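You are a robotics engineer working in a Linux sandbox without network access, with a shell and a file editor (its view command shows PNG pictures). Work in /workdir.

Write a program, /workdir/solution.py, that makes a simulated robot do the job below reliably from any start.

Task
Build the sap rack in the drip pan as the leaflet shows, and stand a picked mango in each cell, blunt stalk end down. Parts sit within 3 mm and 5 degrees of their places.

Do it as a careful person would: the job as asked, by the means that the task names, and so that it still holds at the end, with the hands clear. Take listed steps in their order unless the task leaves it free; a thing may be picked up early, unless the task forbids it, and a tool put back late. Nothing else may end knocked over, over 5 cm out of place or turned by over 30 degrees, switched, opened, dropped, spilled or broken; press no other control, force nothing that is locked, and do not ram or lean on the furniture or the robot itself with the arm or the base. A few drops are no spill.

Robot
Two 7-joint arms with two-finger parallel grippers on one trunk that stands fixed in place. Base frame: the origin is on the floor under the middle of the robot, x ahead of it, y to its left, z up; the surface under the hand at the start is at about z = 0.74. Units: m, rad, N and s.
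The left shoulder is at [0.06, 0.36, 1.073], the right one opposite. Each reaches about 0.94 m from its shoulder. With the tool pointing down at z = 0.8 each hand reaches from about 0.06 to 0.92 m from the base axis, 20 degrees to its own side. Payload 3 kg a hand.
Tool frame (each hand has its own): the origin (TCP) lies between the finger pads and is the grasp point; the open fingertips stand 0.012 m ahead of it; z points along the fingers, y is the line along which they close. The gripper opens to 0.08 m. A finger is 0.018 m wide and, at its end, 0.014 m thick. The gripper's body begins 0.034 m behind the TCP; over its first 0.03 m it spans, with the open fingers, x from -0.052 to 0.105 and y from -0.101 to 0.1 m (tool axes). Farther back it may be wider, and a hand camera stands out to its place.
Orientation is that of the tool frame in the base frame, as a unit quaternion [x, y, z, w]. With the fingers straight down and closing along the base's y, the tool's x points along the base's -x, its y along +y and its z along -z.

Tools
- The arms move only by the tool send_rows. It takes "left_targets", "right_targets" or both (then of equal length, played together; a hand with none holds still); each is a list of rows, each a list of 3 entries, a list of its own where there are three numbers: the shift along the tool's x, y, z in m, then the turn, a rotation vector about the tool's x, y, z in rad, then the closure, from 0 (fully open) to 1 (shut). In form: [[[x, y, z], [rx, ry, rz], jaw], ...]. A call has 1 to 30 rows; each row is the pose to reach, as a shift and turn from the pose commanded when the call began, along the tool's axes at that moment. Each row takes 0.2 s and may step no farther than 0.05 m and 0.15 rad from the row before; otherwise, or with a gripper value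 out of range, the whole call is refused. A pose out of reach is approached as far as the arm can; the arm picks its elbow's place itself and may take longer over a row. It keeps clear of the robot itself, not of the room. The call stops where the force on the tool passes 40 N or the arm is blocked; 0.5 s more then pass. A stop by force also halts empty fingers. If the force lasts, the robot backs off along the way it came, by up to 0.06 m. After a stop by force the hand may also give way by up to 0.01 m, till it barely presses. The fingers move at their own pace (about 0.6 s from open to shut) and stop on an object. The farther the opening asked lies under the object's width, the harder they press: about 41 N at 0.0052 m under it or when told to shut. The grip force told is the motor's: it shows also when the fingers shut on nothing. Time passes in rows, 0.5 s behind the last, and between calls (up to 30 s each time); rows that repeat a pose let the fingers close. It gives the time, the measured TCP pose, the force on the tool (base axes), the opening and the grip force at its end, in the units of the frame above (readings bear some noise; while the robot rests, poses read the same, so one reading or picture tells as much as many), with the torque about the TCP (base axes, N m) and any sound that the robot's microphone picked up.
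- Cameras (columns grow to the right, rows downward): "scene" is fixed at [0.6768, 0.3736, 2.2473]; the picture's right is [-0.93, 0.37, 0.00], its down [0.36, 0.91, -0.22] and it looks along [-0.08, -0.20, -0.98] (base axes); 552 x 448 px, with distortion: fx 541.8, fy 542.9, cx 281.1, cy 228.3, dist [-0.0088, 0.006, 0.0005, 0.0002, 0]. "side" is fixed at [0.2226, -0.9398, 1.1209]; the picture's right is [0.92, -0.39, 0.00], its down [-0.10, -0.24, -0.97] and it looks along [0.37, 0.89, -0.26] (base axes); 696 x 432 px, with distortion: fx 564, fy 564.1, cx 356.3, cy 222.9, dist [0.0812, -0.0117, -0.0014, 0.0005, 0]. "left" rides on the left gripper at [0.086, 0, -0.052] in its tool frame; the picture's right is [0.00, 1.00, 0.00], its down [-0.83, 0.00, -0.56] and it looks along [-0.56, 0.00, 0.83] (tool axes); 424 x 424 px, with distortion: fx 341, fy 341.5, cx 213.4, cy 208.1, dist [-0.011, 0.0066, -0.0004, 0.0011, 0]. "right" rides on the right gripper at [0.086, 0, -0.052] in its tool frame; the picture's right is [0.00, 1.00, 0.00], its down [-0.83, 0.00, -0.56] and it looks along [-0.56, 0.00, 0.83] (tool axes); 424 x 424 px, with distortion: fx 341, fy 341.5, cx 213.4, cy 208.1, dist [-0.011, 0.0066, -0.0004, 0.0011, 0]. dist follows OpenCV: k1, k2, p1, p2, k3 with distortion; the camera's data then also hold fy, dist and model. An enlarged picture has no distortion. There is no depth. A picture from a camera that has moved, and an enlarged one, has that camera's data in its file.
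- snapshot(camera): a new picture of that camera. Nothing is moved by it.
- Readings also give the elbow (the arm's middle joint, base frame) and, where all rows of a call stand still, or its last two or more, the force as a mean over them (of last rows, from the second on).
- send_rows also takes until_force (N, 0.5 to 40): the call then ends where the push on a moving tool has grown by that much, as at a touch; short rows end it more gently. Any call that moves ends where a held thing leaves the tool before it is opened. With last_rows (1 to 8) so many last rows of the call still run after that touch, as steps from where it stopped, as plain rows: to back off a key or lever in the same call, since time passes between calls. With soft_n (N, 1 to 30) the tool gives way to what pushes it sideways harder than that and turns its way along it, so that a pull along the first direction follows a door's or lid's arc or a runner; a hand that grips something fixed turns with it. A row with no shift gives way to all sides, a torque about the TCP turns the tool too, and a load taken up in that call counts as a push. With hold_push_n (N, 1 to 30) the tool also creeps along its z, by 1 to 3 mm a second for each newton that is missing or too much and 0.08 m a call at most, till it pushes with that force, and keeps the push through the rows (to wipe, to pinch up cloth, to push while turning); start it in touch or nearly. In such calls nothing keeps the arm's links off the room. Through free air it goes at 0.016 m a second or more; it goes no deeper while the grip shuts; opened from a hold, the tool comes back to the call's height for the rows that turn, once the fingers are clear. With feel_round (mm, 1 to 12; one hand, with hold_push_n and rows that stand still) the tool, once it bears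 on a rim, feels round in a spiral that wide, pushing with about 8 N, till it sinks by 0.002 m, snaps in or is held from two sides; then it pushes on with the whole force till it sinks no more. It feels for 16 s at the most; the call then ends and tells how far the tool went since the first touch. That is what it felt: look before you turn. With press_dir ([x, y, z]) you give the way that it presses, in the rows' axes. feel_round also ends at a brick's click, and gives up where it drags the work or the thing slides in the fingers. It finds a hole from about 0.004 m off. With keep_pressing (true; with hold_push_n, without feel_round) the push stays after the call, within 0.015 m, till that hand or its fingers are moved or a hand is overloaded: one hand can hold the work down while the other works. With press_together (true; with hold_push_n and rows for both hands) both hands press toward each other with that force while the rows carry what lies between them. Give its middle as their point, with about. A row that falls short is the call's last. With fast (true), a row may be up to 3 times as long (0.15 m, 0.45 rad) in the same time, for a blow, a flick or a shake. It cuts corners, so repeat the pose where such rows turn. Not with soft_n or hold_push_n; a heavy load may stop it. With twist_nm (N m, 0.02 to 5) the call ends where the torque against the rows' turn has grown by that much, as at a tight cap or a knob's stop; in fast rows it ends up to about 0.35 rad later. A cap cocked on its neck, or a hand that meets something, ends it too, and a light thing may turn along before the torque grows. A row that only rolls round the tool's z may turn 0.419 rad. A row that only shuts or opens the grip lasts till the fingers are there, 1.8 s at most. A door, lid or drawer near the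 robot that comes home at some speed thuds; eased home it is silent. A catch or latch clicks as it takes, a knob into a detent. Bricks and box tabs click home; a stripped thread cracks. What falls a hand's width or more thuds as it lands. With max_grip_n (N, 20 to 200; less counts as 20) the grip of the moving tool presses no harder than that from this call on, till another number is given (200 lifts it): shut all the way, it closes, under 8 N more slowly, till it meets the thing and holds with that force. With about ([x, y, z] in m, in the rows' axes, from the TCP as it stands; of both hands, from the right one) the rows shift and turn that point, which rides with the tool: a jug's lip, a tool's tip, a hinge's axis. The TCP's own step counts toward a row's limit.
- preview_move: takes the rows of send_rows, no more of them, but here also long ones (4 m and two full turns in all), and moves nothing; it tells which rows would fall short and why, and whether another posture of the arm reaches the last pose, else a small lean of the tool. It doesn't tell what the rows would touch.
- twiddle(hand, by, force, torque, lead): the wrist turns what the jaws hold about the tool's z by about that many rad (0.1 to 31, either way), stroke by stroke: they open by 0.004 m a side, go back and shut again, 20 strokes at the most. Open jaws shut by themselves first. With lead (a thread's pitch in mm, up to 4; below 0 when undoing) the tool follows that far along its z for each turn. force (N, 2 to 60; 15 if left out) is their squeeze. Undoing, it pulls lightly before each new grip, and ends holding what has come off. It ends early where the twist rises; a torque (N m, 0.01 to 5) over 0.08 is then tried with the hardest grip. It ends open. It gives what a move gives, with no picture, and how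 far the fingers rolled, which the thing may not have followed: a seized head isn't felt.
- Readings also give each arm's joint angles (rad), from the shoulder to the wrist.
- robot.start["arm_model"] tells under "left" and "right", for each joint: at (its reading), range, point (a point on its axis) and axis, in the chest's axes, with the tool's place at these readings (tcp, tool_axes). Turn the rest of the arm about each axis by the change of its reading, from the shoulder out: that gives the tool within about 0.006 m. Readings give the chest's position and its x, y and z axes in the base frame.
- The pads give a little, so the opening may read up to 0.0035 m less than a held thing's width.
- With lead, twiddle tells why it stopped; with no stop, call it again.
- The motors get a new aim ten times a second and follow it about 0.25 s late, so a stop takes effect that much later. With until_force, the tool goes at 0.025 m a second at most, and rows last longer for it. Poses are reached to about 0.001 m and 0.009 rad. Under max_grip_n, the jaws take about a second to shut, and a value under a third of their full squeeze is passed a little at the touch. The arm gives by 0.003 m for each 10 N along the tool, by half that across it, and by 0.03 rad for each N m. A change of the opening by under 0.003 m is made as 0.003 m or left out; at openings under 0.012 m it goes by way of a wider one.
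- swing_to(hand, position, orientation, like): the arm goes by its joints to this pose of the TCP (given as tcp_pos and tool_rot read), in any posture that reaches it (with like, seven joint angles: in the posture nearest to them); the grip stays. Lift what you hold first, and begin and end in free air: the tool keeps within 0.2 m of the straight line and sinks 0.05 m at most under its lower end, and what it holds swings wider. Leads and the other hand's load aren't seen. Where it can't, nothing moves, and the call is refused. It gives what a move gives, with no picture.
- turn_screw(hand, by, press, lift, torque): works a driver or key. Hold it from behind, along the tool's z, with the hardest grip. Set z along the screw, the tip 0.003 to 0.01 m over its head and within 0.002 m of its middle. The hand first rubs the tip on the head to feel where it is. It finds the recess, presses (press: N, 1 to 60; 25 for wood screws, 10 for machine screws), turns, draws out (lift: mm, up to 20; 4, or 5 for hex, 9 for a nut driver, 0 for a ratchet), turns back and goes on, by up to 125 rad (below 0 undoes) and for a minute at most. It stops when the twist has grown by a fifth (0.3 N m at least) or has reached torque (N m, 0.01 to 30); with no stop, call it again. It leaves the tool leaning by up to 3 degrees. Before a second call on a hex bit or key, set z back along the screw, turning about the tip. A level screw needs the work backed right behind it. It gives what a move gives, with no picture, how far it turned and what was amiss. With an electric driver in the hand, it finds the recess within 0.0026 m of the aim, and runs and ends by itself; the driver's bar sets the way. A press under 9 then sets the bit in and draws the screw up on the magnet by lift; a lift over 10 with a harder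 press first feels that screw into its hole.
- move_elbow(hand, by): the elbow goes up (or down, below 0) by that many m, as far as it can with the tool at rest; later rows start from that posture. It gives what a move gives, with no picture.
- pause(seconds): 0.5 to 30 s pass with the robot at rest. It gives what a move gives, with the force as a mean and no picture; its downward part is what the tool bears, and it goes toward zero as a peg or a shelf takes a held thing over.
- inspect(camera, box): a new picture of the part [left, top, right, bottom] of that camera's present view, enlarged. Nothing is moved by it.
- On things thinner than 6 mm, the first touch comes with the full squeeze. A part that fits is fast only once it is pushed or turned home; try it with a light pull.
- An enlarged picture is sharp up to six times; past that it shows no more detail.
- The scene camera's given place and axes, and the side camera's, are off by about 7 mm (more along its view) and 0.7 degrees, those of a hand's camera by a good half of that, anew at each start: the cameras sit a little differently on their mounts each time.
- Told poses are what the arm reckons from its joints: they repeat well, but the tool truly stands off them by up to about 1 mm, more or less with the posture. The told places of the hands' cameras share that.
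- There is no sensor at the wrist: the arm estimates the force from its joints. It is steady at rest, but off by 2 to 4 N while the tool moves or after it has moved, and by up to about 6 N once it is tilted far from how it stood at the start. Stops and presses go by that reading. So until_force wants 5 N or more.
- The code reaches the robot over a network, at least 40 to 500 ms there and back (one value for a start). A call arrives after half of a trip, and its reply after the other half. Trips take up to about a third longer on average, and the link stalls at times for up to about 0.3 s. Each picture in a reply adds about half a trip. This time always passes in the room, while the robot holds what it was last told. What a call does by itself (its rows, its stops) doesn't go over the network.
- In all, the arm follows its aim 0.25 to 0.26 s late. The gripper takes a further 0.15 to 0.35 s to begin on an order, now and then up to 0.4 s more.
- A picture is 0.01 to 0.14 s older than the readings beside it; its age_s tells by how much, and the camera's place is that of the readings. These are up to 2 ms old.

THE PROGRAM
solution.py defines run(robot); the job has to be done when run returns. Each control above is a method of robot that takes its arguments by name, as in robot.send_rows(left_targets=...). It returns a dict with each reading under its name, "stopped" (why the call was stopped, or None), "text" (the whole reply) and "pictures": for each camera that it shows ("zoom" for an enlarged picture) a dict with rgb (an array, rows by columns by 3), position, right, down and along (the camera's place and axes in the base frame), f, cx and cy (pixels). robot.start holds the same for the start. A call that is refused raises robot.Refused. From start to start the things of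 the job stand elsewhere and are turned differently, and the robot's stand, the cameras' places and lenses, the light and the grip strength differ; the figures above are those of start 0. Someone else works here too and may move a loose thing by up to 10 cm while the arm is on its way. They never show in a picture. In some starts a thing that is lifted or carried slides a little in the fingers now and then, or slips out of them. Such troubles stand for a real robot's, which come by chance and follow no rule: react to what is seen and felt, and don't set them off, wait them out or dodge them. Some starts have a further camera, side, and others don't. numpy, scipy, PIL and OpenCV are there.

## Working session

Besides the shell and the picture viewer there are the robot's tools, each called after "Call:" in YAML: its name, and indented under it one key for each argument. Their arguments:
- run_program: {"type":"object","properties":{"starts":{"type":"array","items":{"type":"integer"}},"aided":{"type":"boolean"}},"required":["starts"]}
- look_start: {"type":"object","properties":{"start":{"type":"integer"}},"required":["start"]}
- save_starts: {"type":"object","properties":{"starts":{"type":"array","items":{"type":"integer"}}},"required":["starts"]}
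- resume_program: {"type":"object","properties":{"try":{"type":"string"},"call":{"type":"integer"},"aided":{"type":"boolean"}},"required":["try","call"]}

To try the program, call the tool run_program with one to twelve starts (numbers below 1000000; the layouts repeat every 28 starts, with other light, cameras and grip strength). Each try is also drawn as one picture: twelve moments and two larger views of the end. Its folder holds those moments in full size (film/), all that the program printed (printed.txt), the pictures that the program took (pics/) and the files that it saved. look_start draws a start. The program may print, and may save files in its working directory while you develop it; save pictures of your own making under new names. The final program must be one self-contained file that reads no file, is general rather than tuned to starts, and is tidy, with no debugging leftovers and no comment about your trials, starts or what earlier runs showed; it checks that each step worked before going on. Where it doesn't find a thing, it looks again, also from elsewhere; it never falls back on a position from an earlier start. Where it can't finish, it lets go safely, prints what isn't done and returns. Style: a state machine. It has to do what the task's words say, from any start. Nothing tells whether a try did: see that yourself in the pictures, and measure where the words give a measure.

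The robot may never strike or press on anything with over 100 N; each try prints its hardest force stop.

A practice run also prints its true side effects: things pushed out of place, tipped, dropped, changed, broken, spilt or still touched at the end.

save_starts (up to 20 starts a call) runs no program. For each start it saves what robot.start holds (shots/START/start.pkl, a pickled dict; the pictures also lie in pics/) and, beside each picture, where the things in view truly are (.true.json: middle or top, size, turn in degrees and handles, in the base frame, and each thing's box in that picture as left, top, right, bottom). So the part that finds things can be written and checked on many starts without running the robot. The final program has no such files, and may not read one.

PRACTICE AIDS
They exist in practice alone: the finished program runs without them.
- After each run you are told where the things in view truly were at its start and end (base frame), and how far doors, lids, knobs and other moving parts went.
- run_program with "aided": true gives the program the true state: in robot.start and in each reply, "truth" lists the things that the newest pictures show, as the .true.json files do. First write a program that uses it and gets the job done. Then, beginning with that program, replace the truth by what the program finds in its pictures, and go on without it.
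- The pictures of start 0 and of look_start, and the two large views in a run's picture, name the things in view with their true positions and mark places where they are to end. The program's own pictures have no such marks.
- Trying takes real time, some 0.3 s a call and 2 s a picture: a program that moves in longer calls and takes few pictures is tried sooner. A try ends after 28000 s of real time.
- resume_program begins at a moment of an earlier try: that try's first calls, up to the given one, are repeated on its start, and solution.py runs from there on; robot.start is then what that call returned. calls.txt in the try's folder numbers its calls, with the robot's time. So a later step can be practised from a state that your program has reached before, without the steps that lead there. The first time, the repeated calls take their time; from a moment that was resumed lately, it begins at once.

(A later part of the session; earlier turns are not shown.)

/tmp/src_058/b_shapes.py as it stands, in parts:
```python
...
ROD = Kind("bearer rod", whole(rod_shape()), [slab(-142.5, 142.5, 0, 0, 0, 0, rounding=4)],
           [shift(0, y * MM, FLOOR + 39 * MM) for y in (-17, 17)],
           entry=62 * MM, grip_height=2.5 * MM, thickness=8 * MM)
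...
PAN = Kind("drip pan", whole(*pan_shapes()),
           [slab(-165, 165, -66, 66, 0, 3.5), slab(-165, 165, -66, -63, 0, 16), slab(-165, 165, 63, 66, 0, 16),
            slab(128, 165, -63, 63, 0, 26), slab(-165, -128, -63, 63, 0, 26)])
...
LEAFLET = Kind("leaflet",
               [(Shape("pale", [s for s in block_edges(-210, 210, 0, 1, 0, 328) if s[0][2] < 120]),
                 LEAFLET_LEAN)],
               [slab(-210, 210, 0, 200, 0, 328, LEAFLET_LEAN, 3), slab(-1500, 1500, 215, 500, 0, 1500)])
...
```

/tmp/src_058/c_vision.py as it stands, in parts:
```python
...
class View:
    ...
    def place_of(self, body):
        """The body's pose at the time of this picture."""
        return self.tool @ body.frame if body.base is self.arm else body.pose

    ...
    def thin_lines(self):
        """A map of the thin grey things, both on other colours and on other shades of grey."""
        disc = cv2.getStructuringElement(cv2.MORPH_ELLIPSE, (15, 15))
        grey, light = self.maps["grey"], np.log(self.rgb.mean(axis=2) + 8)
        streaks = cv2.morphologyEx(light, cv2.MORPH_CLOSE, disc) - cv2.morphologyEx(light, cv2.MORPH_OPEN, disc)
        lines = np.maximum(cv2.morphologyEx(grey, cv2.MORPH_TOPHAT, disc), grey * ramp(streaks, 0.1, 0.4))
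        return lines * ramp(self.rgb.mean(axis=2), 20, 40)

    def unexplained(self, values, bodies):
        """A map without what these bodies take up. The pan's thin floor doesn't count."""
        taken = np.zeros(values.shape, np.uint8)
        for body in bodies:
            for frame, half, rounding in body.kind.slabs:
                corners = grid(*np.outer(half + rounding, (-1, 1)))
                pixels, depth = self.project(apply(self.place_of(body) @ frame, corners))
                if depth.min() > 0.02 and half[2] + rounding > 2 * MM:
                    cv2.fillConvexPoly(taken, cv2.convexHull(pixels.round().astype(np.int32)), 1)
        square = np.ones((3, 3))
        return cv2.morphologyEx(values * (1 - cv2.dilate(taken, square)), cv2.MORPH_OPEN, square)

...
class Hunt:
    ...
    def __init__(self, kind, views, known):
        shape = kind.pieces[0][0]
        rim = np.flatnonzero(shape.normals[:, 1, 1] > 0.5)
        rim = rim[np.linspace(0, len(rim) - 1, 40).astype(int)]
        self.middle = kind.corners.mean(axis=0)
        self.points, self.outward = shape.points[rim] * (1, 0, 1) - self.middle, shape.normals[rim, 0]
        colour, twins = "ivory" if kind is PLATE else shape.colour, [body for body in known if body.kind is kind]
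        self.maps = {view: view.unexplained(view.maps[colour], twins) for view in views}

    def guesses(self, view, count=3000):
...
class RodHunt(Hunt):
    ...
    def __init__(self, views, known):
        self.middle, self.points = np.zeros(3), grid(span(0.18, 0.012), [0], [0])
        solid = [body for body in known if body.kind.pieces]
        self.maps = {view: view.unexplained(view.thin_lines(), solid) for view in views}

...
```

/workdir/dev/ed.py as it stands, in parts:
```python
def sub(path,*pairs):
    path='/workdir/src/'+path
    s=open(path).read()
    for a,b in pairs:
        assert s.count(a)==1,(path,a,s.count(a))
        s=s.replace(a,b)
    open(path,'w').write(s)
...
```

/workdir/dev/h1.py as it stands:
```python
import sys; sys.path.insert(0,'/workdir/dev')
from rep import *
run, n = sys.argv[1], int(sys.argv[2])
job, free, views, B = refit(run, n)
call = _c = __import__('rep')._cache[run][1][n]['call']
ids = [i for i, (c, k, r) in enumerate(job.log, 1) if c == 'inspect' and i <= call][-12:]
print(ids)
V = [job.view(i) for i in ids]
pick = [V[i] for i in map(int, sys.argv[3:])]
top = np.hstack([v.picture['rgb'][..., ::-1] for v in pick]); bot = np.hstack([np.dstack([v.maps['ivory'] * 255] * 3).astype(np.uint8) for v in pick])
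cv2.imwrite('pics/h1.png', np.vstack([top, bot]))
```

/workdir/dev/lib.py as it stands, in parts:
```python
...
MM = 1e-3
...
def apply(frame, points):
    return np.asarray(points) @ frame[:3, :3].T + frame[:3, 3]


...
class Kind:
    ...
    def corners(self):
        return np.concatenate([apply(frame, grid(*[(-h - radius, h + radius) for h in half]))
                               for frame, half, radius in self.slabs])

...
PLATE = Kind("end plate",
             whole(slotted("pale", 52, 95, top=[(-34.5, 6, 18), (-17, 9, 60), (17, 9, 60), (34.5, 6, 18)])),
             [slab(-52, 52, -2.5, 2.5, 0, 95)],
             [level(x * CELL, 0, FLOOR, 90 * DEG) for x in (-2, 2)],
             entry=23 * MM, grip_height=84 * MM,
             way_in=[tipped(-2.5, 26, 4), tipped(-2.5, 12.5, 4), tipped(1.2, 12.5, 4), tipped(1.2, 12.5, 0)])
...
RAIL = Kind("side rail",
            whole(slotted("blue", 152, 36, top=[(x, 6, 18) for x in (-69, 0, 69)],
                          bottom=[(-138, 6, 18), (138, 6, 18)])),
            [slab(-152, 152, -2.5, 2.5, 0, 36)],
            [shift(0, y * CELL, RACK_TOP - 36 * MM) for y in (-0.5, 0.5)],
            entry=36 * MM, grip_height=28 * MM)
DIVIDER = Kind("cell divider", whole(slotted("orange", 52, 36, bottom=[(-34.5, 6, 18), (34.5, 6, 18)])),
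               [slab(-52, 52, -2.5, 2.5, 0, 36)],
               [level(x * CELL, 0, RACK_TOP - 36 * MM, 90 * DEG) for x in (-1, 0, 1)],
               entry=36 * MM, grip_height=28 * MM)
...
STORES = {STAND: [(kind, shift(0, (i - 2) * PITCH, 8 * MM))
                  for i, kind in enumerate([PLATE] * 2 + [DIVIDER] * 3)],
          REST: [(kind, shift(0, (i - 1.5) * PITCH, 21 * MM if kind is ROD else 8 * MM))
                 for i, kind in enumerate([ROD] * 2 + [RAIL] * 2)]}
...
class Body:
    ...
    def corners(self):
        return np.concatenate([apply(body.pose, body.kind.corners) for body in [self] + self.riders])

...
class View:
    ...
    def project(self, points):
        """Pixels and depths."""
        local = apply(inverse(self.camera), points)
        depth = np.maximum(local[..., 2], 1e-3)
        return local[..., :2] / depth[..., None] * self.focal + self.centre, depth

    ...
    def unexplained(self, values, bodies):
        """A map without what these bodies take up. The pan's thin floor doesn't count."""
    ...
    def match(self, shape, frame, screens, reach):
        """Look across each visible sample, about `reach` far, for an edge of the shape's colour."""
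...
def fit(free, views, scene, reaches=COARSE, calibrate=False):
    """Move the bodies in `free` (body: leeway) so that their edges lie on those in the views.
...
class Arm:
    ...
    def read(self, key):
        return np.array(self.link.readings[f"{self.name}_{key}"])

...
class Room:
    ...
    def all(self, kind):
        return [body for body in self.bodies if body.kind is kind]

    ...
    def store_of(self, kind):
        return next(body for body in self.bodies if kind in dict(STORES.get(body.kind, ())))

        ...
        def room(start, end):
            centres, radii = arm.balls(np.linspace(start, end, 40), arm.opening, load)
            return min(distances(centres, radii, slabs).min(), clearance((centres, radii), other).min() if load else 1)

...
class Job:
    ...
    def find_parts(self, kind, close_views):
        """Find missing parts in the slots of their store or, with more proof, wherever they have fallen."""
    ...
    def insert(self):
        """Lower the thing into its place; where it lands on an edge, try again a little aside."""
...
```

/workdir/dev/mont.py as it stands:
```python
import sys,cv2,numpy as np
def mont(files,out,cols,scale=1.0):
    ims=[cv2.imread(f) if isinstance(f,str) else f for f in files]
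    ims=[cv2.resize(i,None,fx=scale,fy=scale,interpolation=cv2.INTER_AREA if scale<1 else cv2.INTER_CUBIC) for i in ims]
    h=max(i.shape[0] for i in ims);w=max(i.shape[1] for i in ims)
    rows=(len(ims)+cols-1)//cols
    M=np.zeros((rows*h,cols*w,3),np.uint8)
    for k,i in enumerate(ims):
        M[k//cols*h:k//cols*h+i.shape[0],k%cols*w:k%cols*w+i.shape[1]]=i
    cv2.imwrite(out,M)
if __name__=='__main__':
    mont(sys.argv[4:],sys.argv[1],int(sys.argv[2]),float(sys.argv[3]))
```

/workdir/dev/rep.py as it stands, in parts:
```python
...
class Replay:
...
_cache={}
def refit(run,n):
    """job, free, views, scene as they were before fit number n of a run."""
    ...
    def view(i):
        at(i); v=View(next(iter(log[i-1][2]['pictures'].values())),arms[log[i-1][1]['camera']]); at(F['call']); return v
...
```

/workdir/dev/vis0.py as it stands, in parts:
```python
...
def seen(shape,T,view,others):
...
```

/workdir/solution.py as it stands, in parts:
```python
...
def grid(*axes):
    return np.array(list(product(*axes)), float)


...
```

View /workdir/pics/h1.png

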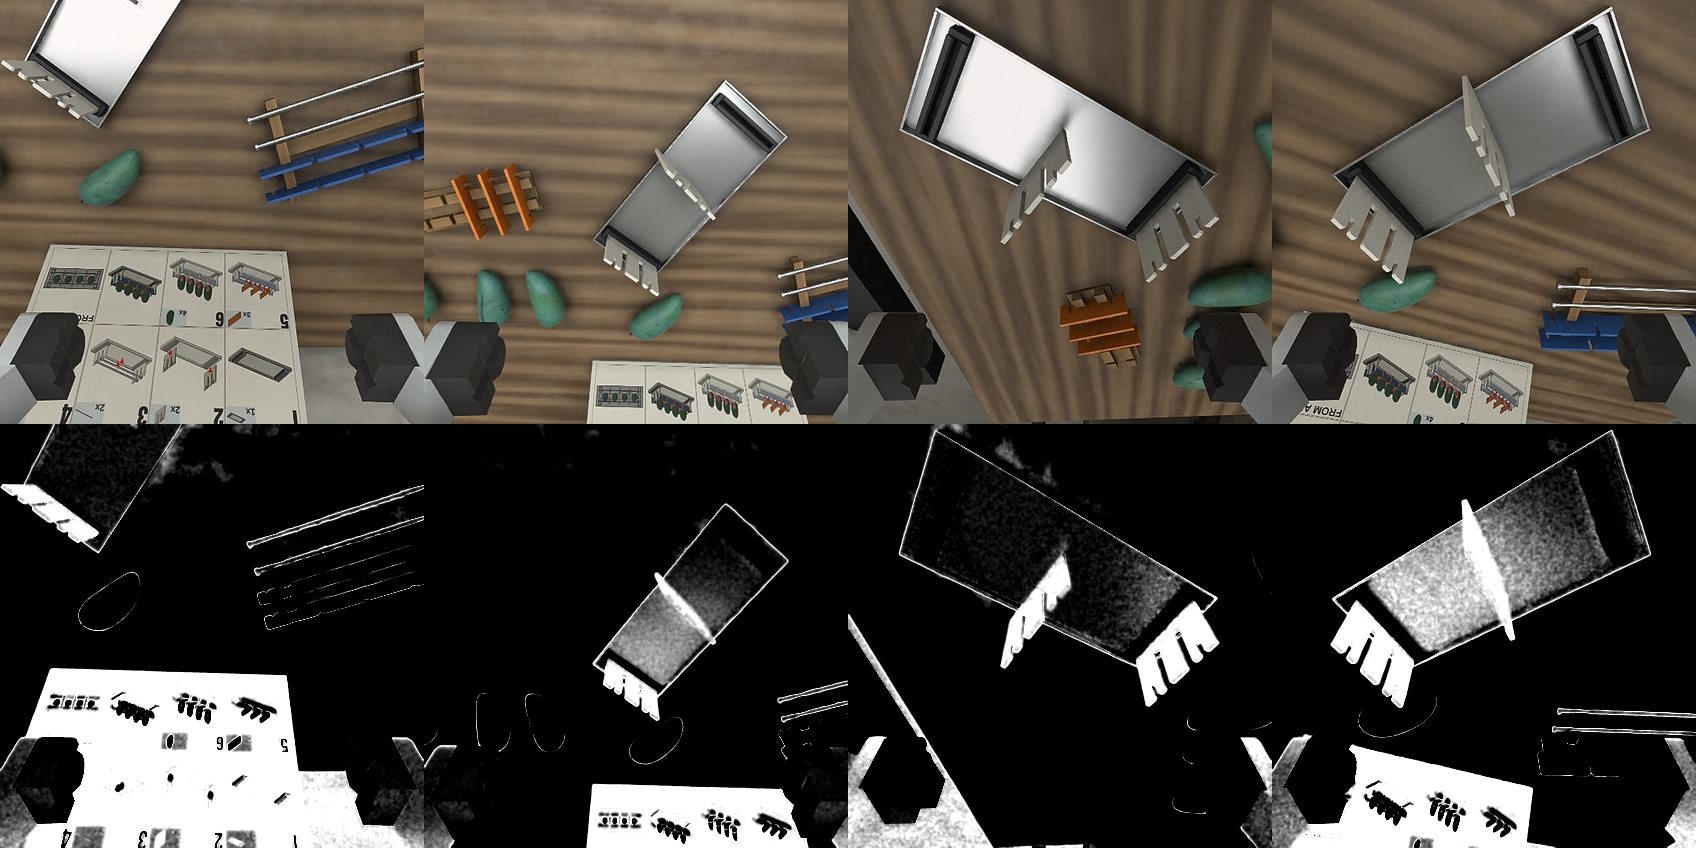

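```bash
cd /workdir && grep -n "end plate" runs/071_start236/debug.txt | grep -v "share 0.00" | awk -F'[][]' '$2>=190 && $2<=430' | cut -c1-150 | grep -v "at \[ *6[01][0-9]" | head -70; n=$(grep "^\[194\] fit.*end plate" runs/071_start236/debug.txt | tail -1 | sed 's/.*fit\([0-9]*\).*/\1/'); python3 dev/h1.py 071_start236 $n 3 7 8 9
```

```text
312:[194] SETBACK one end plate is missing
342:[222] fit228 end plate share 0.10 moved [ 0.51  0.33 -0.17 -0.26 -0.66 -1.08] at [575.25 -93.62 745.65] 171.3
343:[222] fit229 end plate share 0.10 moved [ 0.46  0.05  0.44  0.07 -0.52 -0.83] at [574.8  -93.61 746.09] 170.5
344:[222] fit230 end plate share 0.10 moved [ 0.33  0.18  0.26  0.02 -0.25 -1.87] at [572.9  -93.16 763.59] 170.5
368:[228] fit253 end plate share 0.30 moved [ 0.63 -0.21 -0.42  0.14  1.67  0.49] at [ 345.47 -634.41  774.19] 9.8
369:[228] fit254 end plate share 0.28 moved [-0.18  0.03 -0.44  1.5   1.52 -0.33] at [ 347.55 -645.32  751.3 ] 5.7
370:[228] fit255 end plate share 0.32 moved [ 0.95  0.09 -0.33 -0.16  1.85  4.17] at [ 348.11 -661.14  719.06] 1.1
371:[228] fit256 end plate share 0.25 moved [ 1.04  0.54  2.51  1.72 -1.52 -2.08] at [890.52 319.7  785.86] -170.0
372:[228] fit257 end plate share 0.54 moved [ 2.32  1.3   3.16  0.96 -0.59 -1.44] at [891.78 -49.5  746.58] 95.0
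375:[228]    end plate 1 [612.3  180.21 745.88] 172.4 up 1.0
390:[228] SETBACK one end plate is missing
422:[254] fit283 end plate share 0.10 moved [ 0.15  0.4   0.51 -0.14 -0.64  0.17] at [575.01 -92.46 745.27] 172.7
423:[254] fit284 end plate share 0.11 moved [-0.01  0.27 -0.26 -0.21 -0.41 -0.54] at [574.98 -92.73 745.01] 172.1
424:[254] fit285 end plate share 0.10 moved [-0.37  0.26 -0.02  0.03  0.26 -0.69] at [575.43 -92.41 762.22] 171.8
448:[260] fit308 end plate share 0.75 moved [-0.63 -7.09 -0.41 -3.18 -0.42  1.61] at [ 592.77 -111.42  760.89] 168.1
449:[260] fit309 end plate share 0.31 moved [-1.92  0.19 -1.28  3.94  0.44  1.89] at [ 373.03 -619.42  806.94] -176.8
450:[260] fit310 end plate share 0.30 moved [-1.5  -0.08 -1.56 -2.77  1.99 -1.76] at [ 372.23 -631.96  779.86] 176.9
451:[260] fit311 end plate share 0.29 moved [ 1.92 -0.34 -1.62 -4.76 -2.66  3.34] at [ 371.59 -643.64  755.36] 5.3
452:[260] fit312 end plate share 0.36 moved [ 0.36 -1.82 -0.29 -1.13  0.69  3.51] at [894.19 322.51 784.16] 13.2
455:[260]    end plate 1 [611.28 181.55 745.34] 172.5 up 1.0
469:[260]    end plate None [ 592.77 -111.42  760.89] 168.1 up -0.2
471:[260] NOTE rescue right end plate cost 7.0
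474:[266] fit313 end plate share 1.00 moved [ 0.53 -0.96 -0.38 -0.16  0.13  0.25] at [ 592.31 -111.12  761.91] 167.9
475:[268] fit314 end plate share 0.99 moved [-0.64  0.05  0.4   0.18  0.01 -0.23] at [ 592.85 -111.63  761.78] 167.9
516:[304] fit340 end plate share 0.10 moved [ 0.01  0.34  0.15  0.04 -0.48 -0.12] at [574.71 -93.28 745.59] 172.3
517:[304] fit341 end plate share 0.11 moved [ 0.36  0.11  0.68  0.05 -0.4  -0.26] at [574.33 -93.33 746.27] 172.1
518:[304] fit342 end plate share 0.09 moved [ 0.59  0.18 -0.81 -0.07 -0.7  -1.01] at [571.52 -92.7  762.16] 171.5
542:[310] fit365 end plate share 0.13 moved [ 0.62 -2.42  0.99 -3.39 -1.1   0.74] at [ 231.42 -328.98  791.33] -89.3
543:[310] fit366 end plate share 0.78 moved [ 2.63  1.76 -1.45  2.49 -0.63 -0.13] at [ 592.16 -110.84  761.34] -11.9
544:[310] fit367 end plate share 0.11 moved [ 1.26 -0.61  0.76  0.25  0.77 -1.57] at [228.43 351.26 733.97] -90.1
545:[310] fit368 end plate share 0.12 moved [ 1.13  0.21  1.71 -1.13 -2.71 -3.  ] at [ 228.59 -343.82  748.88] -91.0
546:[310] fit369 end plate share 0.20 moved [-0.27 -0.18  0.49  0.24 -1.12  3.59] at [ 876.2  -603.65  825.17] 67.0
549:[310]    end plate 1 [610.99 180.67 745.48] 172.5 up 1.0
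563:[310]    end plate None [ 592.16 -110.84  761.34] -11.9 up -0.2
565:[310] NOTE rescue right end plate cost 8.2
568:[314] fit370 end plate share 0.96 moved [ 0.67 -0.62 -0.3   0.03 -0.05 -0.08] at [ 592.9  -110.57  760.79] -12.0
569:[316] fit371 end plate share 0.97 moved [0.76 0.1  0.59 0.2  0.02 0.13] at [ 593.52 -111.32  760.77] -12.0
608:[351] fit395 end plate share 0.09 moved [ 0.29  0.24 -0.19  0.03 -0.77  0.12] at [574.53 -93.74 745.41] 172.6
609:[351] fit396 end plate share 0.11 moved [-0.04  0.27 -0.64  0.13 -0.35 -0.22] at [574.52 -94.02 744.77] 172.3
610:[351] fit397 end plate share 0.11 moved [-0.08  0.08 -0.48 -0.4   0.18  0.1 ] at [574.79 -93.61 760.12] 172.5
634:[357] fit420 end plate share 0.53 moved [ 1.98  1.24  2.11  1.52 -1.16  1.38] at [892.23 -49.94 743.04] 94.5
635:[357] fit421 end plate share 0.15 moved [ 0.47  0.41  0.54 -1.15  0.24  0.13] at [229.9  372.64 747.77] -90.9
636:[357] fit422 end plate share 0.37 moved [ 0.48 -0.67  0.36 -1.28 -1.95 -1.48] at [ 866.9  -588.21  842.35] -6.1
637:[357] fit423 end plate share 0.13 moved [ 0.14  0.65  1.35 -0.47  1.34  1.9 ] at [227.17 380.09 720.73] 90.0
638:[357] fit424 end plate share 0.18 moved [ 1.39 -0.15  0.14  0.86 -0.14  1.08] at [ 233.65 -101.63  800.22] -89.5
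641:[357]    end plate 1 [611.18 180.06 745.51] 172.4 up 1.0
656:[357] SETBACK one end plate is missing
686:[381] fit448 end plate share 0.09 moved [ 0.36  0.27 -0.46 -0.11 -0.76  0.21] at [574.63 -93.7  745.14] 172.8
687:[381] fit449 end plate share 0.10 moved [ 0.14  0.51 -0.66 -0.02 -0.37 -0.22] at [574.42 -94.19 744.48] 172.5
688:[381] fit450 end plate share 0.10 moved [ 0.28 -0.8  -0.8  -0.67  0.03  0.48] at [574.71 -92.62 759.81] 173.0
712:[387] fit473 end plate share 0.81 moved [-1.35 -2.15 -0.63 -2.03  0.26 -2.37] at [ 592.85 -110.5   761.05] 168.1
713:[387] fit474 end plate share 0.42 moved [-1.09 -0.23 -0.26 -1.16  0.07 -2.12] at [ 921.43 -607.1   814.98] 2.9
714:[387] fit475 end plate share 0.43 moved [-0.13 -1.32  2.23  0.33 -0.03  0.84] at [877.35 118.25 745.75] 94.3
715:[387] fit476 end plate share 0.42 moved [ 0.08 -0.99  2.49 -2.6  -0.55 -4.96] at [922.99 -98.36 788.69] 3.1
716:[387] fit477 end plate share 0.38 moved [-0.4   0.68 -0.17  1.93  1.65  0.94] at [ 935.63 -621.44  788.84] -173.8
719:[387]    end plate 1 [610.74 180.2  745.44] 172.6 up 1.0
733:[387]    end plate None [ 592.85 -110.5   761.05] 168.1 up -0.2
735:[387] plan left end plate seat None cost 3.9 lean -1 x 0 camx 0.2 az 82 [ 0.73  0.58  0.16  1.71 -0.12  0.86 -0.63]
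738:[393] fit478 end plate share 0.88 moved [ 0.1   0.14  0.2  -0.28  0.09  0.04] at [ 592.72 -110.65  760.88] 168.0
739:[395] fit479 end plate share 0.95 moved [ 0.05 -0.7   0.8   0.1  -0.08  0.07] at [ 592.49 -111.54  761.42] 168.1
771:[422] fit503 end plate share 0.09 moved [ 0.52 -0.33 -2.12 -0.57 -0.36 -0.35] at [574.51 -93.49 743.22] 172.1
772:[422] fit504 end plate share 0.12 moved [ 0.69  0.06 -1.26 -0.59 -0.06 -0.14] at [573.82 -93.44 741.97] 172.0
773:[422] fit505 end plate share 0.12 moved [ 0.28  0.23  0.76 -0.04  0.63  0.03] at [569.79 -93.43 741.09] 172.5
797:[428] fit528 end plate share 0.45 moved [-0.09 -1.16  1.53  1.76 -0.67  1.51] at [878.1  117.99 745.84] 94.4
798:[428] fit529 end plate share 0.40 moved [ 0.56 -0.15  0.4  -0.54 -1.57  0.25] at [ 915.62 -604.93  818.8 ] -1.9
799:[428] fit530 end plate share 0.43 moved [ 0.59  1.7   1.12 -0.93 -0.09 -1.01] at [921.92 -98.62 790.37] 3.6
800:[428] fit531 end plate share 0.36 moved [-0.5   0.41 -0.03  1.34  0.73 -1.61] at [ 934.32 -616.33  797.13] -143.1
801:[428] fit532 end plate share 0.38 moved [-0.05  6.09  0.24  2.33  0.6   3.91] at [872.71 155.38 748.61] 88.2
804:[428]    end plate 1 [611.05 179.75 745.14] 172.5 up 1.0
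819:[428] SETBACK one end plate is missing
[144, 148, 150, 154, 156, 173, 174, 176, 177, 189, 190, 194]
```

View /workdir/pics/h1.png

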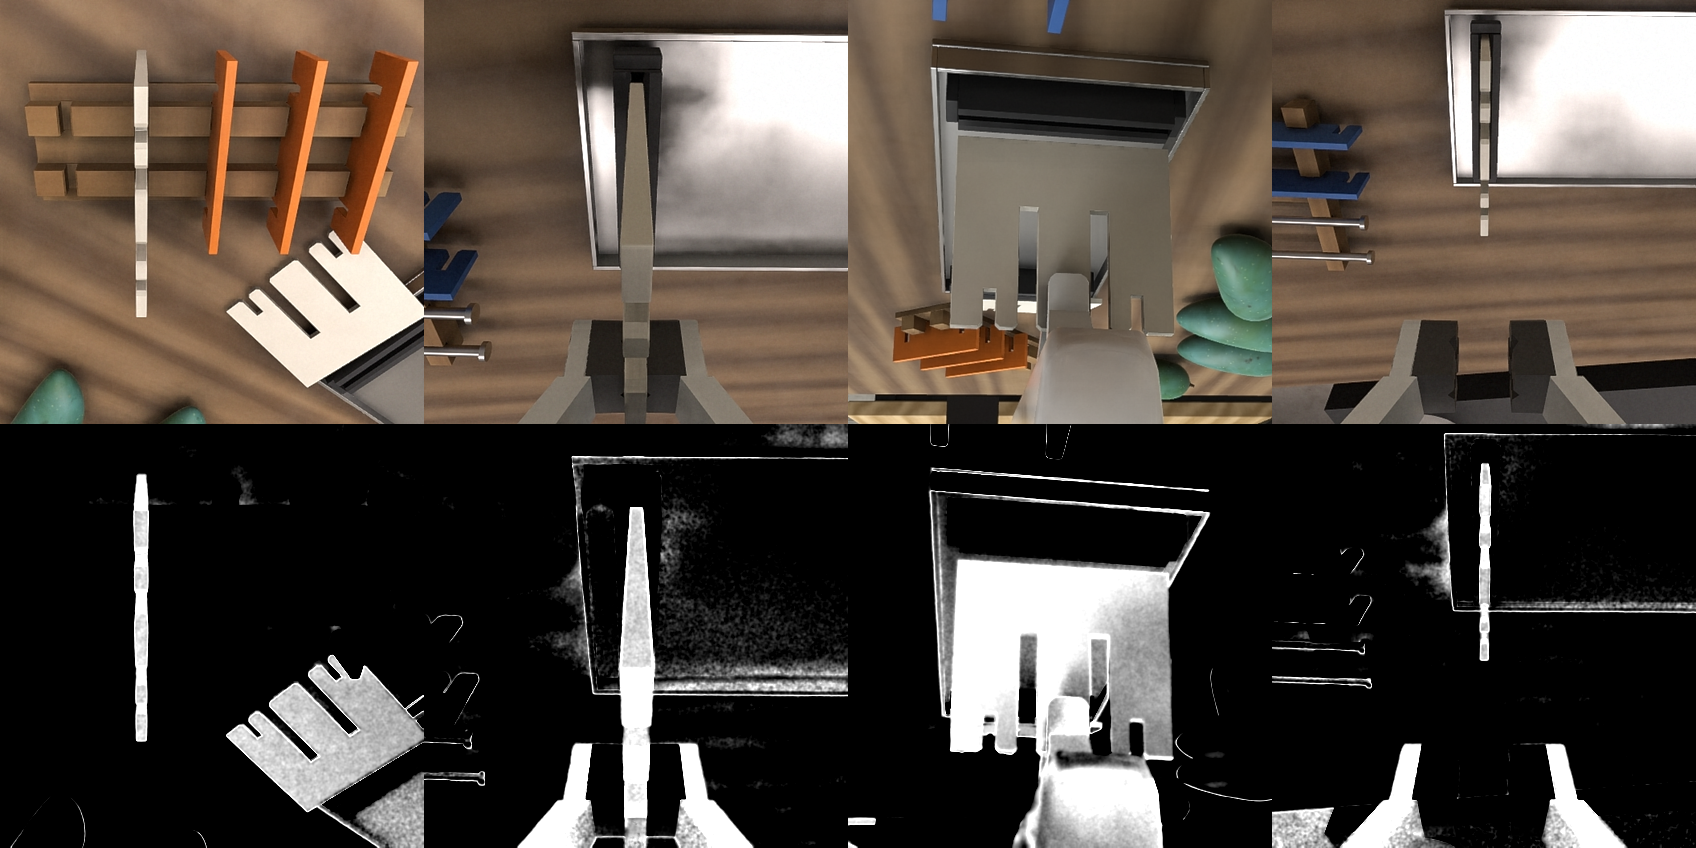

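```bash
cd /workdir && df -h . | tail -1; ls runs | grep -E "^(033|034|036|037|038|071)" | tr '\n' ' '; cat > dev/hc.py <<'E'
# offline cases for the hunt: every take_stock of aided debug runs in which a flat part was astray
import sys, re, glob; sys.path.insert(0, '/workdir/dev')
import rep
from rep import *
NAMES = {'end plate': PLATE, 'side rail': RAIL, 'cell divider': DIVIDER}
def cases(run, most=3):
    L = open(f'runs/{run}/debug.txt').read().split('\n'); seen = {}
    blocks = []; cur = None
    for l in L:
        m = re.match(r'\[(\d+)\] == (\w+)', l)
        if m:
            if cur and cur['stock'] and m[2] != 'take_stock': cur['end'] = int(m[1]); blocks.append(cur); cur = None
            if m[2] == 'survey': cur = dict(start=int(m[1]), stock=None, fits=[])
            elif m[2] == 'take_stock' and cur: cur['stock'] = int(m[1])
            elif m[2] == 'calibrate': cur = None
        m = re.match(r'\[\d+\] fit(\d+) (\w+ \w+) share', l)
        if m and cur and cur['stock']: cur['fits'].append((int(m[1]), m[2]))
    for b in blocks:
        if not b['fits']: continue
        job, _, _, B = refit(run, b['fits'][-1][0]); log = job.log
        ids = [i for i in range(b['start'] + 1, b['end'] + 1) if i <= len(log) and log[i - 1][0] == 'inspect']
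        truth = {}
        for i in ids:
            for t in log[i - 1][2].get('truth', []):
                if t['name'] in NAMES: truth[t['name'], tuple(np.round(t['centre'], 2))] = t
        F = rep._cache[run][1][b['fits'][-1][0]]
        known = [x for i, x in enumerate(B) if not (x.kind in NAMES.values() and x.base is None) and not (i in F['free'] and x.kind in NAMES.values())]
        for x in B:
            if x not in known and x.base: x.base.riders.remove(x)
        for (name, c), t in truth.items():
            kind = NAMES[name]
            if all(np.linalg.norm(x.middle - t['centre']) > 0.012 for x in known if x.kind is kind) and t['centre'][2] < 0.9 and sum(x.kind is kind for x in known) < len(kind.seats):
                store = job.room.store_of(kind)
                if min(np.linalg.norm(apply(store.pose @ f, kind.corners.mean(axis=0)) - t['centre']) for _, f in STORES[store.kind]) < 0.006 and t['tilt'] < 12: continue
                seen[name, c] = seen.get((name, c), 0) + 1
                if seen[name, c] > most: continue
                job.room.bodies = known
                job.views = [job.view(i) for i in ids if i <= b['stock']]
                yield job, kind, [job.view(i) for i in ids if i > b['stock']], t, b['end']
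if __name__ == '__main__':
    import time
    kinds = [NAMES[k] for k in NAMES if k.split()[1] in sys.argv[1].split(',')]; tally = {}
    for run in sorted(d[5:] for p in sys.argv[2:] for d in glob.glob(f'runs/{p}*')):
        for job, kind, close, t, call in cases(run):
            if kind not in kinds: continue
            t0 = time.process_time(); before = list(job.room.bodies); job.room.empty_slots = lambda *a: []
            job.find_parts(kind, close)
            new = [b for b in job.room.bodies if b not in before]
            d = min([np.linalg.norm(b.middle - t['centre']) for b in new], default=9); ok = d < 0.004
            tally.setdefault(kind.name, []).append(ok)
            if not ok: print(run, call, kind.name, np.round(np.array(t['centre']) / MM), 'tilt', t['tilt'], 'MISS' if not new else f'WRONG {d / MM:.0f} at {new[0].middle / MM}', f'{time.process_time() - t0:.0f}s', flush=True)
    print({k: f'{sum(v)}/{len(v)}' for k, v in tally.items()})
E
time python3 dev/hc.py plate 071 034
```

```text
/dev/vda        252G   31G   52G  38% /
033_start1 033_start12 033_start3 033_start5 033_start7 033_start9 034_start57 034_start59 034_start60 034_start63 034_start64 034_start65 036_start67 036_start68 036_start69 036_start70 036_start72 036_start73 037_start67 037_start68 037_start70 037_start72 037_start73 037_start74 038_start84 038_start85 038_start86 038_start87 038_start88 038_start89 071_start230 071_start231 071_start232 071_start233 071_start234 071_start235 071_start236 071_start237 071_start238 071_start239 071_start240 071_start241 034_start65 92 end plate [ 576. -287.  797.] tilt 32 MISS 7s
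034_start65 126 end plate [ 576. -287.  797.] tilt 32 MISS 5s
034_start65 180 end plate [ 575. -284.  797.] tilt 32 MISS 6s
034_start65 225 end plate [ 575. -282.  797.] tilt 32 MISS 6s
034_start65 279 end plate [ 574. -278.  797.] tilt 32 MISS 6s
034_start65 331 end plate [ 574. -274.  797.] tilt 33 MISS 6s
034_start65 386 end plate [ 573. -273.  797.] tilt 32 MISS 7s
034_start65 420 end plate [ 573. -273.  797.] tilt 32 MISS 6s
071_start233 129 end plate [435. 223. 792.] tilt 0 MISS 7s
071_start234 138 end plate [481.   7. 798.] tilt 8 MISS 10s
071_start234 173 end plate [481.   7. 798.] tilt 8 MISS 11s
071_start234 208 end plate [481.   7. 798.] tilt 8 MISS 13s
071_start236 150 end plate [ 583. -157.  752.] tilt 101 MISS 12s
071_start236 228 end plate [ 583. -157.  752.] tilt 101 MISS 13s
071_start236 428 end plate [ 508. -161.  745.] tilt 92 MISS 9s
071_start236 462 end plate [ 508. -161.  745.] tilt 92 MISS 14s
071_start236 496 end plate [ 508. -161.  745.] tilt 92 MISS 12s
071_start236 641 end plate [645. -24. 758.] tilt 81 MISS 13s
071_start236 675 end plate [645. -24. 758.] tilt 81 MISS 11s
{'end plate': '24/43'}
real	7m11.419s
user	7m22.418s
sys	0m8.115s
```

```bash
cd /workdir && sed -n '/^LEAFLET/,+8p' src/b_shapes.py; sed -n '/^class Kind/,/^class Body/p' src/b_shapes.py | head -120; cat > dev/h2.py <<'E'
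import sys; sys.path.insert(0, '/workdir/dev')
from hc import *
rows = []
for run, calls in (('034_start65', (92,)), ('071_start236', (428, 641)), ('071_start234', (138,))):
    for job, kind, close, t, call in cases(run):
        if call not in calls or kind is not PLATE: continue
        V = job.views + close
        V = sorted(V, key=lambda v: np.linalg.norm(v.project(np.array(t['centre'])[None])[0][0] - (212, 180)))[:3]
        ims = []
        for v in V:
            im = np.ascontiguousarray(v.picture['rgb'][..., ::-1]).copy()
            p = v.project(np.array(t['centre'])[None])[0][0]; cv2.circle(im, tuple(int(x) for x in p), 3, (255, 0, 255), -1)
            m = v.unexplained(v.maps['ivory'], job.room.all(LEAFLET) + job.room.all(PLATE))
            ims += [im, np.dstack([m * 255] * 3).astype(np.uint8)]
        rows.append(np.hstack(ims))
cv2.imwrite('pics/h2.png', cv2.resize(np.vstack(rows), None, fx=0.7, fy=0.7, interpolation=cv2.INTER_AREA))
E
python3 dev/h2.py
```

```text
LEAFLET_LEAN = turn(x=-36 * DEG)

PLATE = Kind("end plate",
             whole(slotted("pale", 52, 95, top=[(-34.5, 6, 18), (-17, 9, 60), (17, 9, 60), (34.5, 6, 18)])),
             [slab(-52, 52, -2.5, 2.5, 0, 95)],
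             [level(x * CELL, 0, FLOOR, 90 * DEG) for x in (-2, 2)],
             entry=23 * MM, grip_height=84 * MM,
             way_in=[tipped(-2.5, 26, 4), tipped(-2.5, 12.5, 4), tipped(1.2, 12.5, 4), tipped(1.2, 12.5, 0)])
ROD = Kind("bearer rod", whole(rod_shape()), [slab(-142.5, 142.5, 0, 0, 0, 0, rounding=4)],
LEAFLET = Kind("leaflet",
               [(Shape("pale", [s for s in block_edges(-210, 210, 0, 1, 0, 328) if s[0][2] < 120]),
                 LEAFLET_LEAN)],
               [slab(-210, 210, 0, 200, 0, 328, LEAFLET_LEAN, 3), slab(-1500, 1500, 215, 500, 0, 1500)])

PITCH = 42 * MM
STORES = {STAND: [(kind, shift(0, (i - 2) * PITCH, 8 * MM))
                  for i, kind in enumerate([PLATE] * 2 + [DIVIDER] * 3)],
          REST: [(kind, shift(0, (i - 1.5) * PITCH, 21 * MM if kind is ROD else 8 * MM))
LEAFLET_ORDER = PARTS + [MANGO]


def lying_mango(x, y, yaw, flipped):
    return level(x, y, TABLE + 23.5 * MM, yaw) @ turn(y=-6.2 * DEG) @ turn(x=np.pi * flipped)


class Body:
    """A thing in the room. Its frame is its pose on its base: a body, an arm or none.
class Kind:
    """What is known of a sort of thing, in its own frame."""
    name: str
    pieces: list                # (shape, pose) for the cameras
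    slabs: list                 # its bulk, for keeping clear of it
    seats: list = ()            # its places in the pan's frame
    entry: float = 0.0          # the height over its seat at which it first meets the rack
    way_in: list = ()           # the poses, from its seat, by which it gets there, if not straight down
    grip_height: float = 0.0    # where the fingers take it
    thickness: float = 5 * MM

    @property
    def corners(self):
        return np.concatenate([apply(frame, grid(*[(-h - radius, h + radius) for h in half]))
                               for frame, half, radius in self.slabs])

    @property
    def balls(self):
        """Centres and radii of balls that fill it."""
        rows = []
        for frame, half, radius in self.slabs:
            steps = [np.linspace(-h, h, int(2 * h / 0.025) + 2) if h > 0.008 else [0] for h in half]
            rows += [(*p, radius + half.min()) for p in apply(frame, grid(*steps))]
        return np.array(rows)


def whole(*shapes):
    return [(shape, np.eye(4)) for shape in shapes]


def tipped(aside, height, angle):
    """An end plate on one corner. Its groove leaves it hardly any play, so that corner feels for the end first."""
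    return shift((52 + aside) * MM, 0, height * MM) @ turn(y=angle * DEG) @ shift(-52 * MM)


FLOOR = 5 * MM
RACK_TOP = FLOOR + 95 * MM
CELL = 69 * MM
LEAFLET_LEAN = turn(x=-36 * DEG)

PLATE = Kind("end plate",
             whole(slotted("pale", 52, 95, top=[(-34.5, 6, 18), (-17, 9, 60), (17, 9, 60), (34.5, 6, 18)])),
             [slab(-52, 52, -2.5, 2.5, 0, 95)],
             [level(x * CELL, 0, FLOOR, 90 * DEG) for x in (-2, 2)],
             entry=23 * MM, grip_height=84 * MM,
             way_in=[tipped(-2.5, 26, 4), tipped(-2.5, 12.5, 4), tipped(1.2, 12.5, 4), tipped(1.2, 12.5, 0)])
ROD = Kind("bearer rod", whole(rod_shape()), [slab(-142.5, 142.5, 0, 0, 0, 0, rounding=4)],
           [shift(0, y * MM, FLOOR + 39 * MM) for y in (-17, 17)],
           entry=62 * MM, grip_height=2.5 * MM, thickness=8 * MM)
RAIL = Kind("side rail",
            whole(slotted("blue", 152, 36, top=[(x, 6, 18) for x in (-69, 0, 69)],
                          bottom=[(-138, 6, 18), (138, 6, 18)])),
            [slab(-152, 152, -2.5, 2.5, 0, 36)],
            [shift(0, y * CELL, RACK_TOP - 36 * MM) for y in (-0.5, 0.5)],
            entry=36 * MM, grip_height=28 * MM)
DIVIDER = Kind("cell divider", whole(slotted("orange", 52, 36, bottom=[(-34.5, 6, 18), (34.5, 6, 18)])),
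               [slab(-52, 52, -2.5, 2.5, 0, 36)],
               [level(x * CELL, 0, RACK_TOP - 36 * MM, 90 * DEG) for x in (-1, 0, 1)],
               entry=36 * MM, grip_height=28 * MM)
MANGO = Kind("mango", whole(mango_shape()),
             [ball(-46, -5, 0, 13.5), ball(-31, -1, 0, 20), ball(-12, 1, 0, 24.5),
              ball(10, 1.5, 0, 27), ball(31, 0, 0, 26)],
             [shift(x * CELL, 0, FLOOR + 98.5 * MM) @ turn(y=90 * DEG) for x in (-1.5, -0.5, 0.5, 1.5)],
             entry=62 * MM, thickness=51.8 * MM)
GRIPPED_MANGO = replace(MANGO, pieces=whole(mango_shape(squash=0.955)))
PAN = Kind("drip pan", whole(*pan_shapes()),
           [slab(-165, 165, -66, 66, 0, 3.5), slab(-165, 165, -66, -63, 0, 16), slab(-165, 165, 63, 66, 0, 16),
            slab(128, 165, -63, 63, 0, 26), slab(-165, -128, -63, 63, 0, 26)])
STAND = Kind("plate stand", [], [slab(-35, 35, -105, 105, 0, 8), slab(-28, -12, -105, 105, 0, 20),
                                 slab(12, 28, -105, 105, 0, 20)])
REST = Kind("rail rest", [], [slab(-116, -100, -82, 82, 0, 22), slab(100, 116, -82, 82, 0, 22),
                              slab(-116, 116, -11, 11, 0, 8)])
LEAFLET = Kind("leaflet",
               [(Shape("pale", [s for s in block_edges(-210, 210, 0, 1, 0, 328) if s[0][2] < 120]),
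                 LEAFLET_LEAN)],
               [slab(-210, 210, 0, 200, 0, 328, LEAFLET_LEAN, 3), slab(-1500, 1500, 215, 500, 0, 1500)])

PITCH = 42 * MM
STORES = {STAND: [(kind, shift(0, (i - 2) * PITCH, 8 * MM))
                  for i, kind in enumerate([PLATE] * 2 + [DIVIDER] * 3)],
          REST: [(kind, shift(0, (i - 1.5) * PITCH, 21 * MM if kind is ROD else 8 * MM))
                 for i, kind in enumerate([ROD] * 2 + [RAIL] * 2)]}
FIXTURES = [PAN, STAND, REST, LEAFLET]
FLAT_PARTS = [PLATE, RAIL, DIVIDER]
PARTS = [PLATE, ROD, RAIL, DIVIDER]
LEAFLET_ORDER = PARTS + [MANGO]


def lying_mango(x, y, yaw, flipped):
    return level(x, y, TABLE + 23.5 * MM, yaw) @ turn(y=-6.2 * DEG) @ turn(x=np.pi * flipped)


class Body:
```

View /workdir/pics/h2.png

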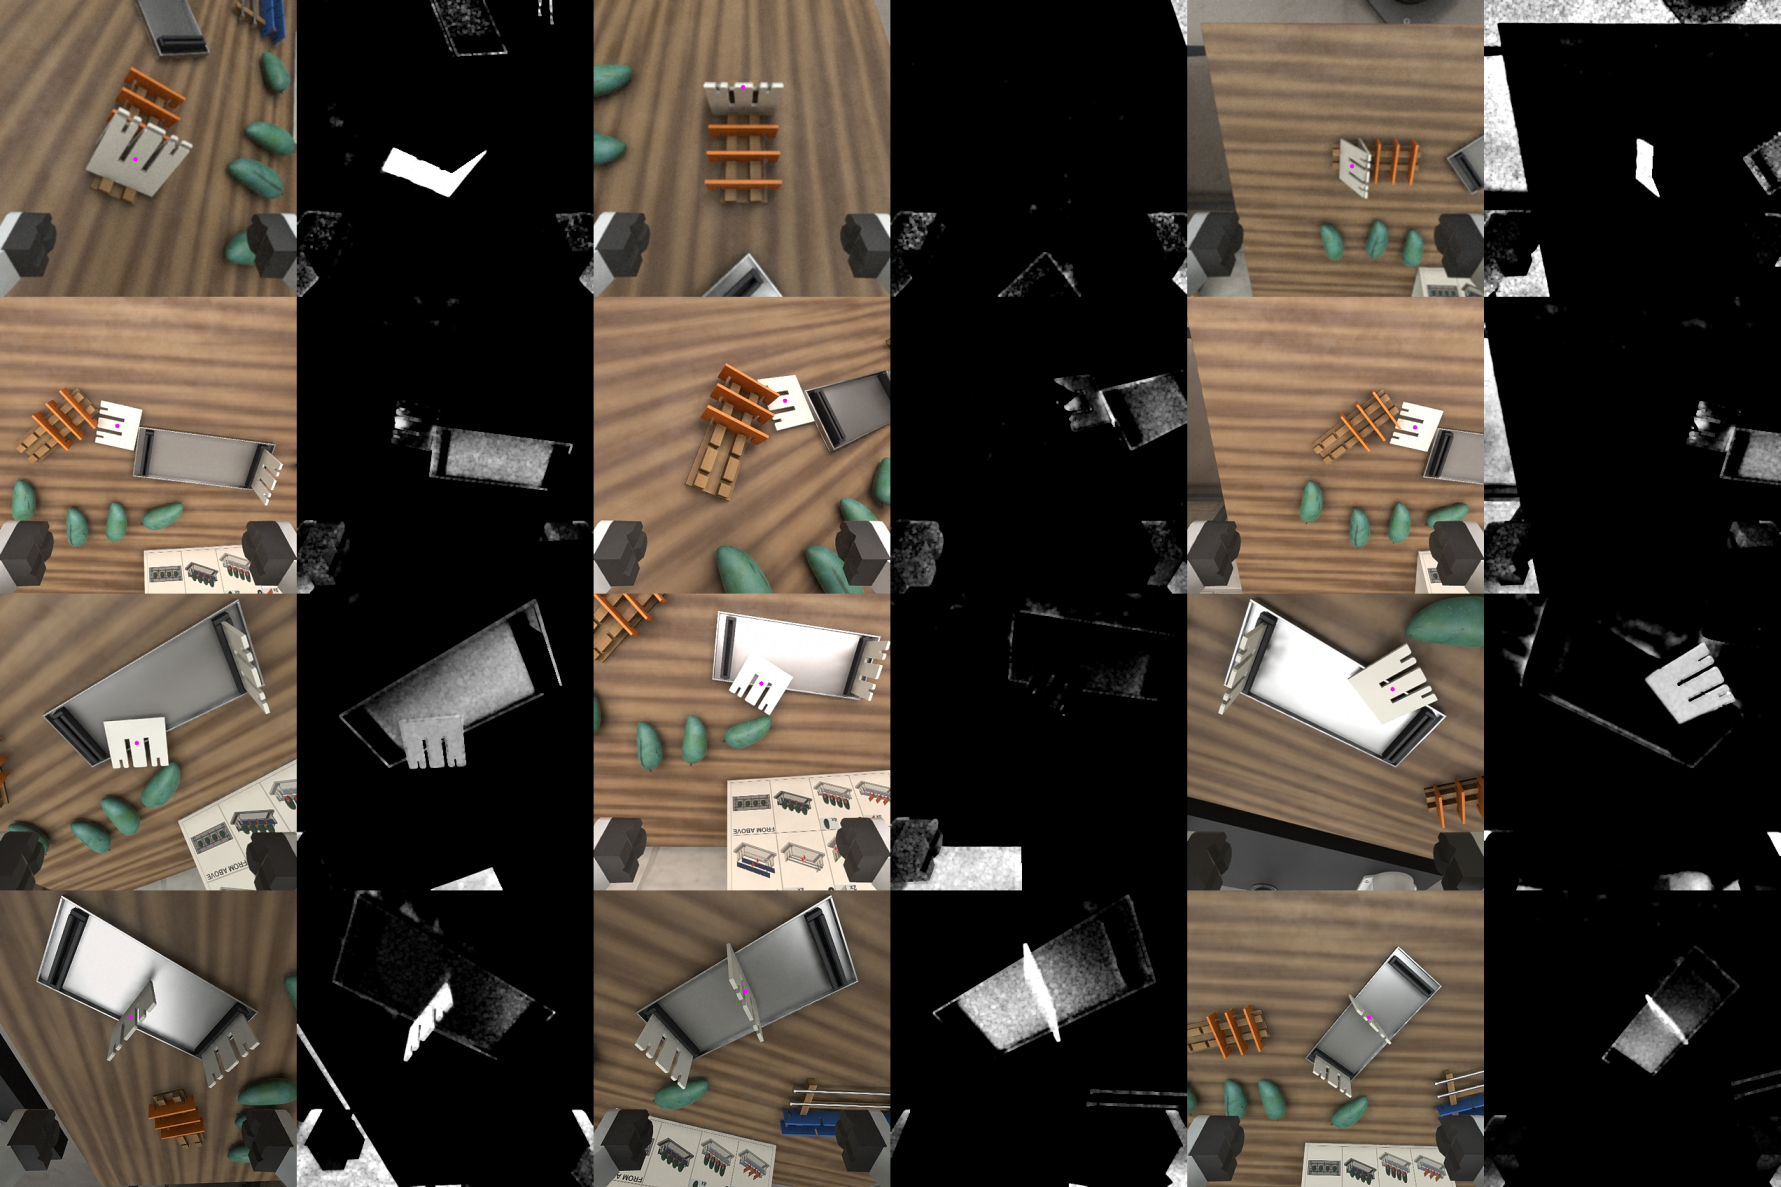

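```bash
cd /workdir && cp -r src /tmp/src_071 && sed -n '/^class Body/,$p' src/b_shapes.py | head -70 && grep -n "unexplained" src/*.py && python3 - <<'E'
import sys; sys.path.insert(0,'/workdir/dev')
from ed import *
sub('c_vision.py',
('''    def unexplained(self, values, bodies):
        """A map without what these bodies take up. The pan's thin floor doesn't count."""
        taken = np.zeros(values.shape, np.uint8)
        for body in bodies:
            for frame, half, rounding in body.kind.slabs:
                corners = grid(*np.outer(half + rounding, (-1, 1)))
                pixels, depth = self.project(apply(self.place_of(body) @ frame, corners))
                if depth.min() > 0.02 and half[2] + rounding > 2 * MM:
''','''    def unexplained(self, values, bodies, thinnest=0.0):
        """A map without what these bodies take up. Pieces of them that are thinner than this don't count."""
        taken = np.zeros(values.shape, np.uint8)
        for body in bodies:
            for frame, half, rounding in body.kind.slabs:
                corners = grid(*np.outer(half + rounding, (-1, 1)))
                pixels, depth = self.project(apply(self.place_of(body) @ frame, corners))
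                if depth.min() > 0.02 and 2 * (half[2] + rounding) > thinnest:
'''),
('''        colour, twins = "ivory" if kind is PLATE else shape.colour, [body for body in known if body.kind is kind]
        self.maps = {view: view.unexplained(view.maps[colour], twins) for view in views}
''','''        alike = [body for body in known if body.kind in (kind, LEAFLET)]
        metal = [body for body in known if body.kind in (PAN, ROD)]
        self.maps = {}
        for view in views:
            colour = view.maps[shape.colour]
            if kind is PLATE:       # only its warmer tint tells it from the metal
                colour = np.maximum(view.unexplained(colour, metal), view.maps["ivory"])
            self.maps[view] = view.unexplained(colour, alike)
'''),
("view.unexplained(view.thin_lines(), solid)", "view.unexplained(view.thin_lines(), solid, thinnest=4 * MM)"))
E
./build.sh debug; cp runs/final_v3.py solution.py; (python3 dev/hc.py plate 071_start23[0-5] > /tmp/a.txt &  python3 dev/hc.py plate 071_start23[6-9] 071_start24 > /tmp/b.txt; wait); cat /tmp/a.txt /tmp/b.txt
```

```text
class Body:
    """A thing in the room. Its frame is its pose on its base: a body, an arm or none.

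    `seat` is the number of its place in the rack, once it has been seen to sit there.
    """

    def __init__(self, kind, frame, base=None):
        self.kind, self.frame, self.base = kind, frame, base
        self.riders = []
        self.seat = None

    def rebase(self, base):
        place = self.pose
        if self.base is not None:
            self.base.riders.remove(self)
        self.base = base
        if base is not None:
            base.riders.append(self)
        self.pose = place

    @property
    def pose(self):
        return self.frame if self.base is None else self.base.pose @ self.frame

    @pose.setter
    def pose(self, place):
        self.frame = place if self.base is None else inverse(self.base.pose) @ place

    def pieces(self, without=()):
        """Its shapes and those of the bodies that ride on it, in its own frame."""
        return self.kind.pieces + [(shape, rider.frame @ local) for rider in self.riders
                                   if rider not in without for shape, local in rider.kind.pieces]

    @property
    def corners(self):
        return np.concatenate([apply(body.pose, body.kind.corners) for body in [self] + self.riders])

    @property
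    def middle(self):
        return apply(self.pose, self.kind.corners.mean(axis=0))

    @property
    def slabs(self):
        return [(self.pose @ frame, half, rounding) for frame, half, rounding in self.kind.slabs]


src/c_vision.py:87:    def unexplained(self, values, bodies):
src/c_vision.py:371:        self.maps = {view: view.unexplained(view.maps[colour], twins) for view in views}
src/c_vision.py:429:        self.maps = {view: view.unexplained(view.thin_lines(), solid) for view in views}
071_start233 129 end plate [435. 223. 792.] tilt 0 MISS 4s
071_start234 138 end plate [481.   7. 798.] tilt 8 MISS 6s
071_start234 173 end plate [481.   7. 798.] tilt 8 MISS 6s
071_start234 208 end plate [481.   7. 798.] tilt 8 MISS 6s
{'end plate': '7/11'}
{'end plate': '16/16'}
```

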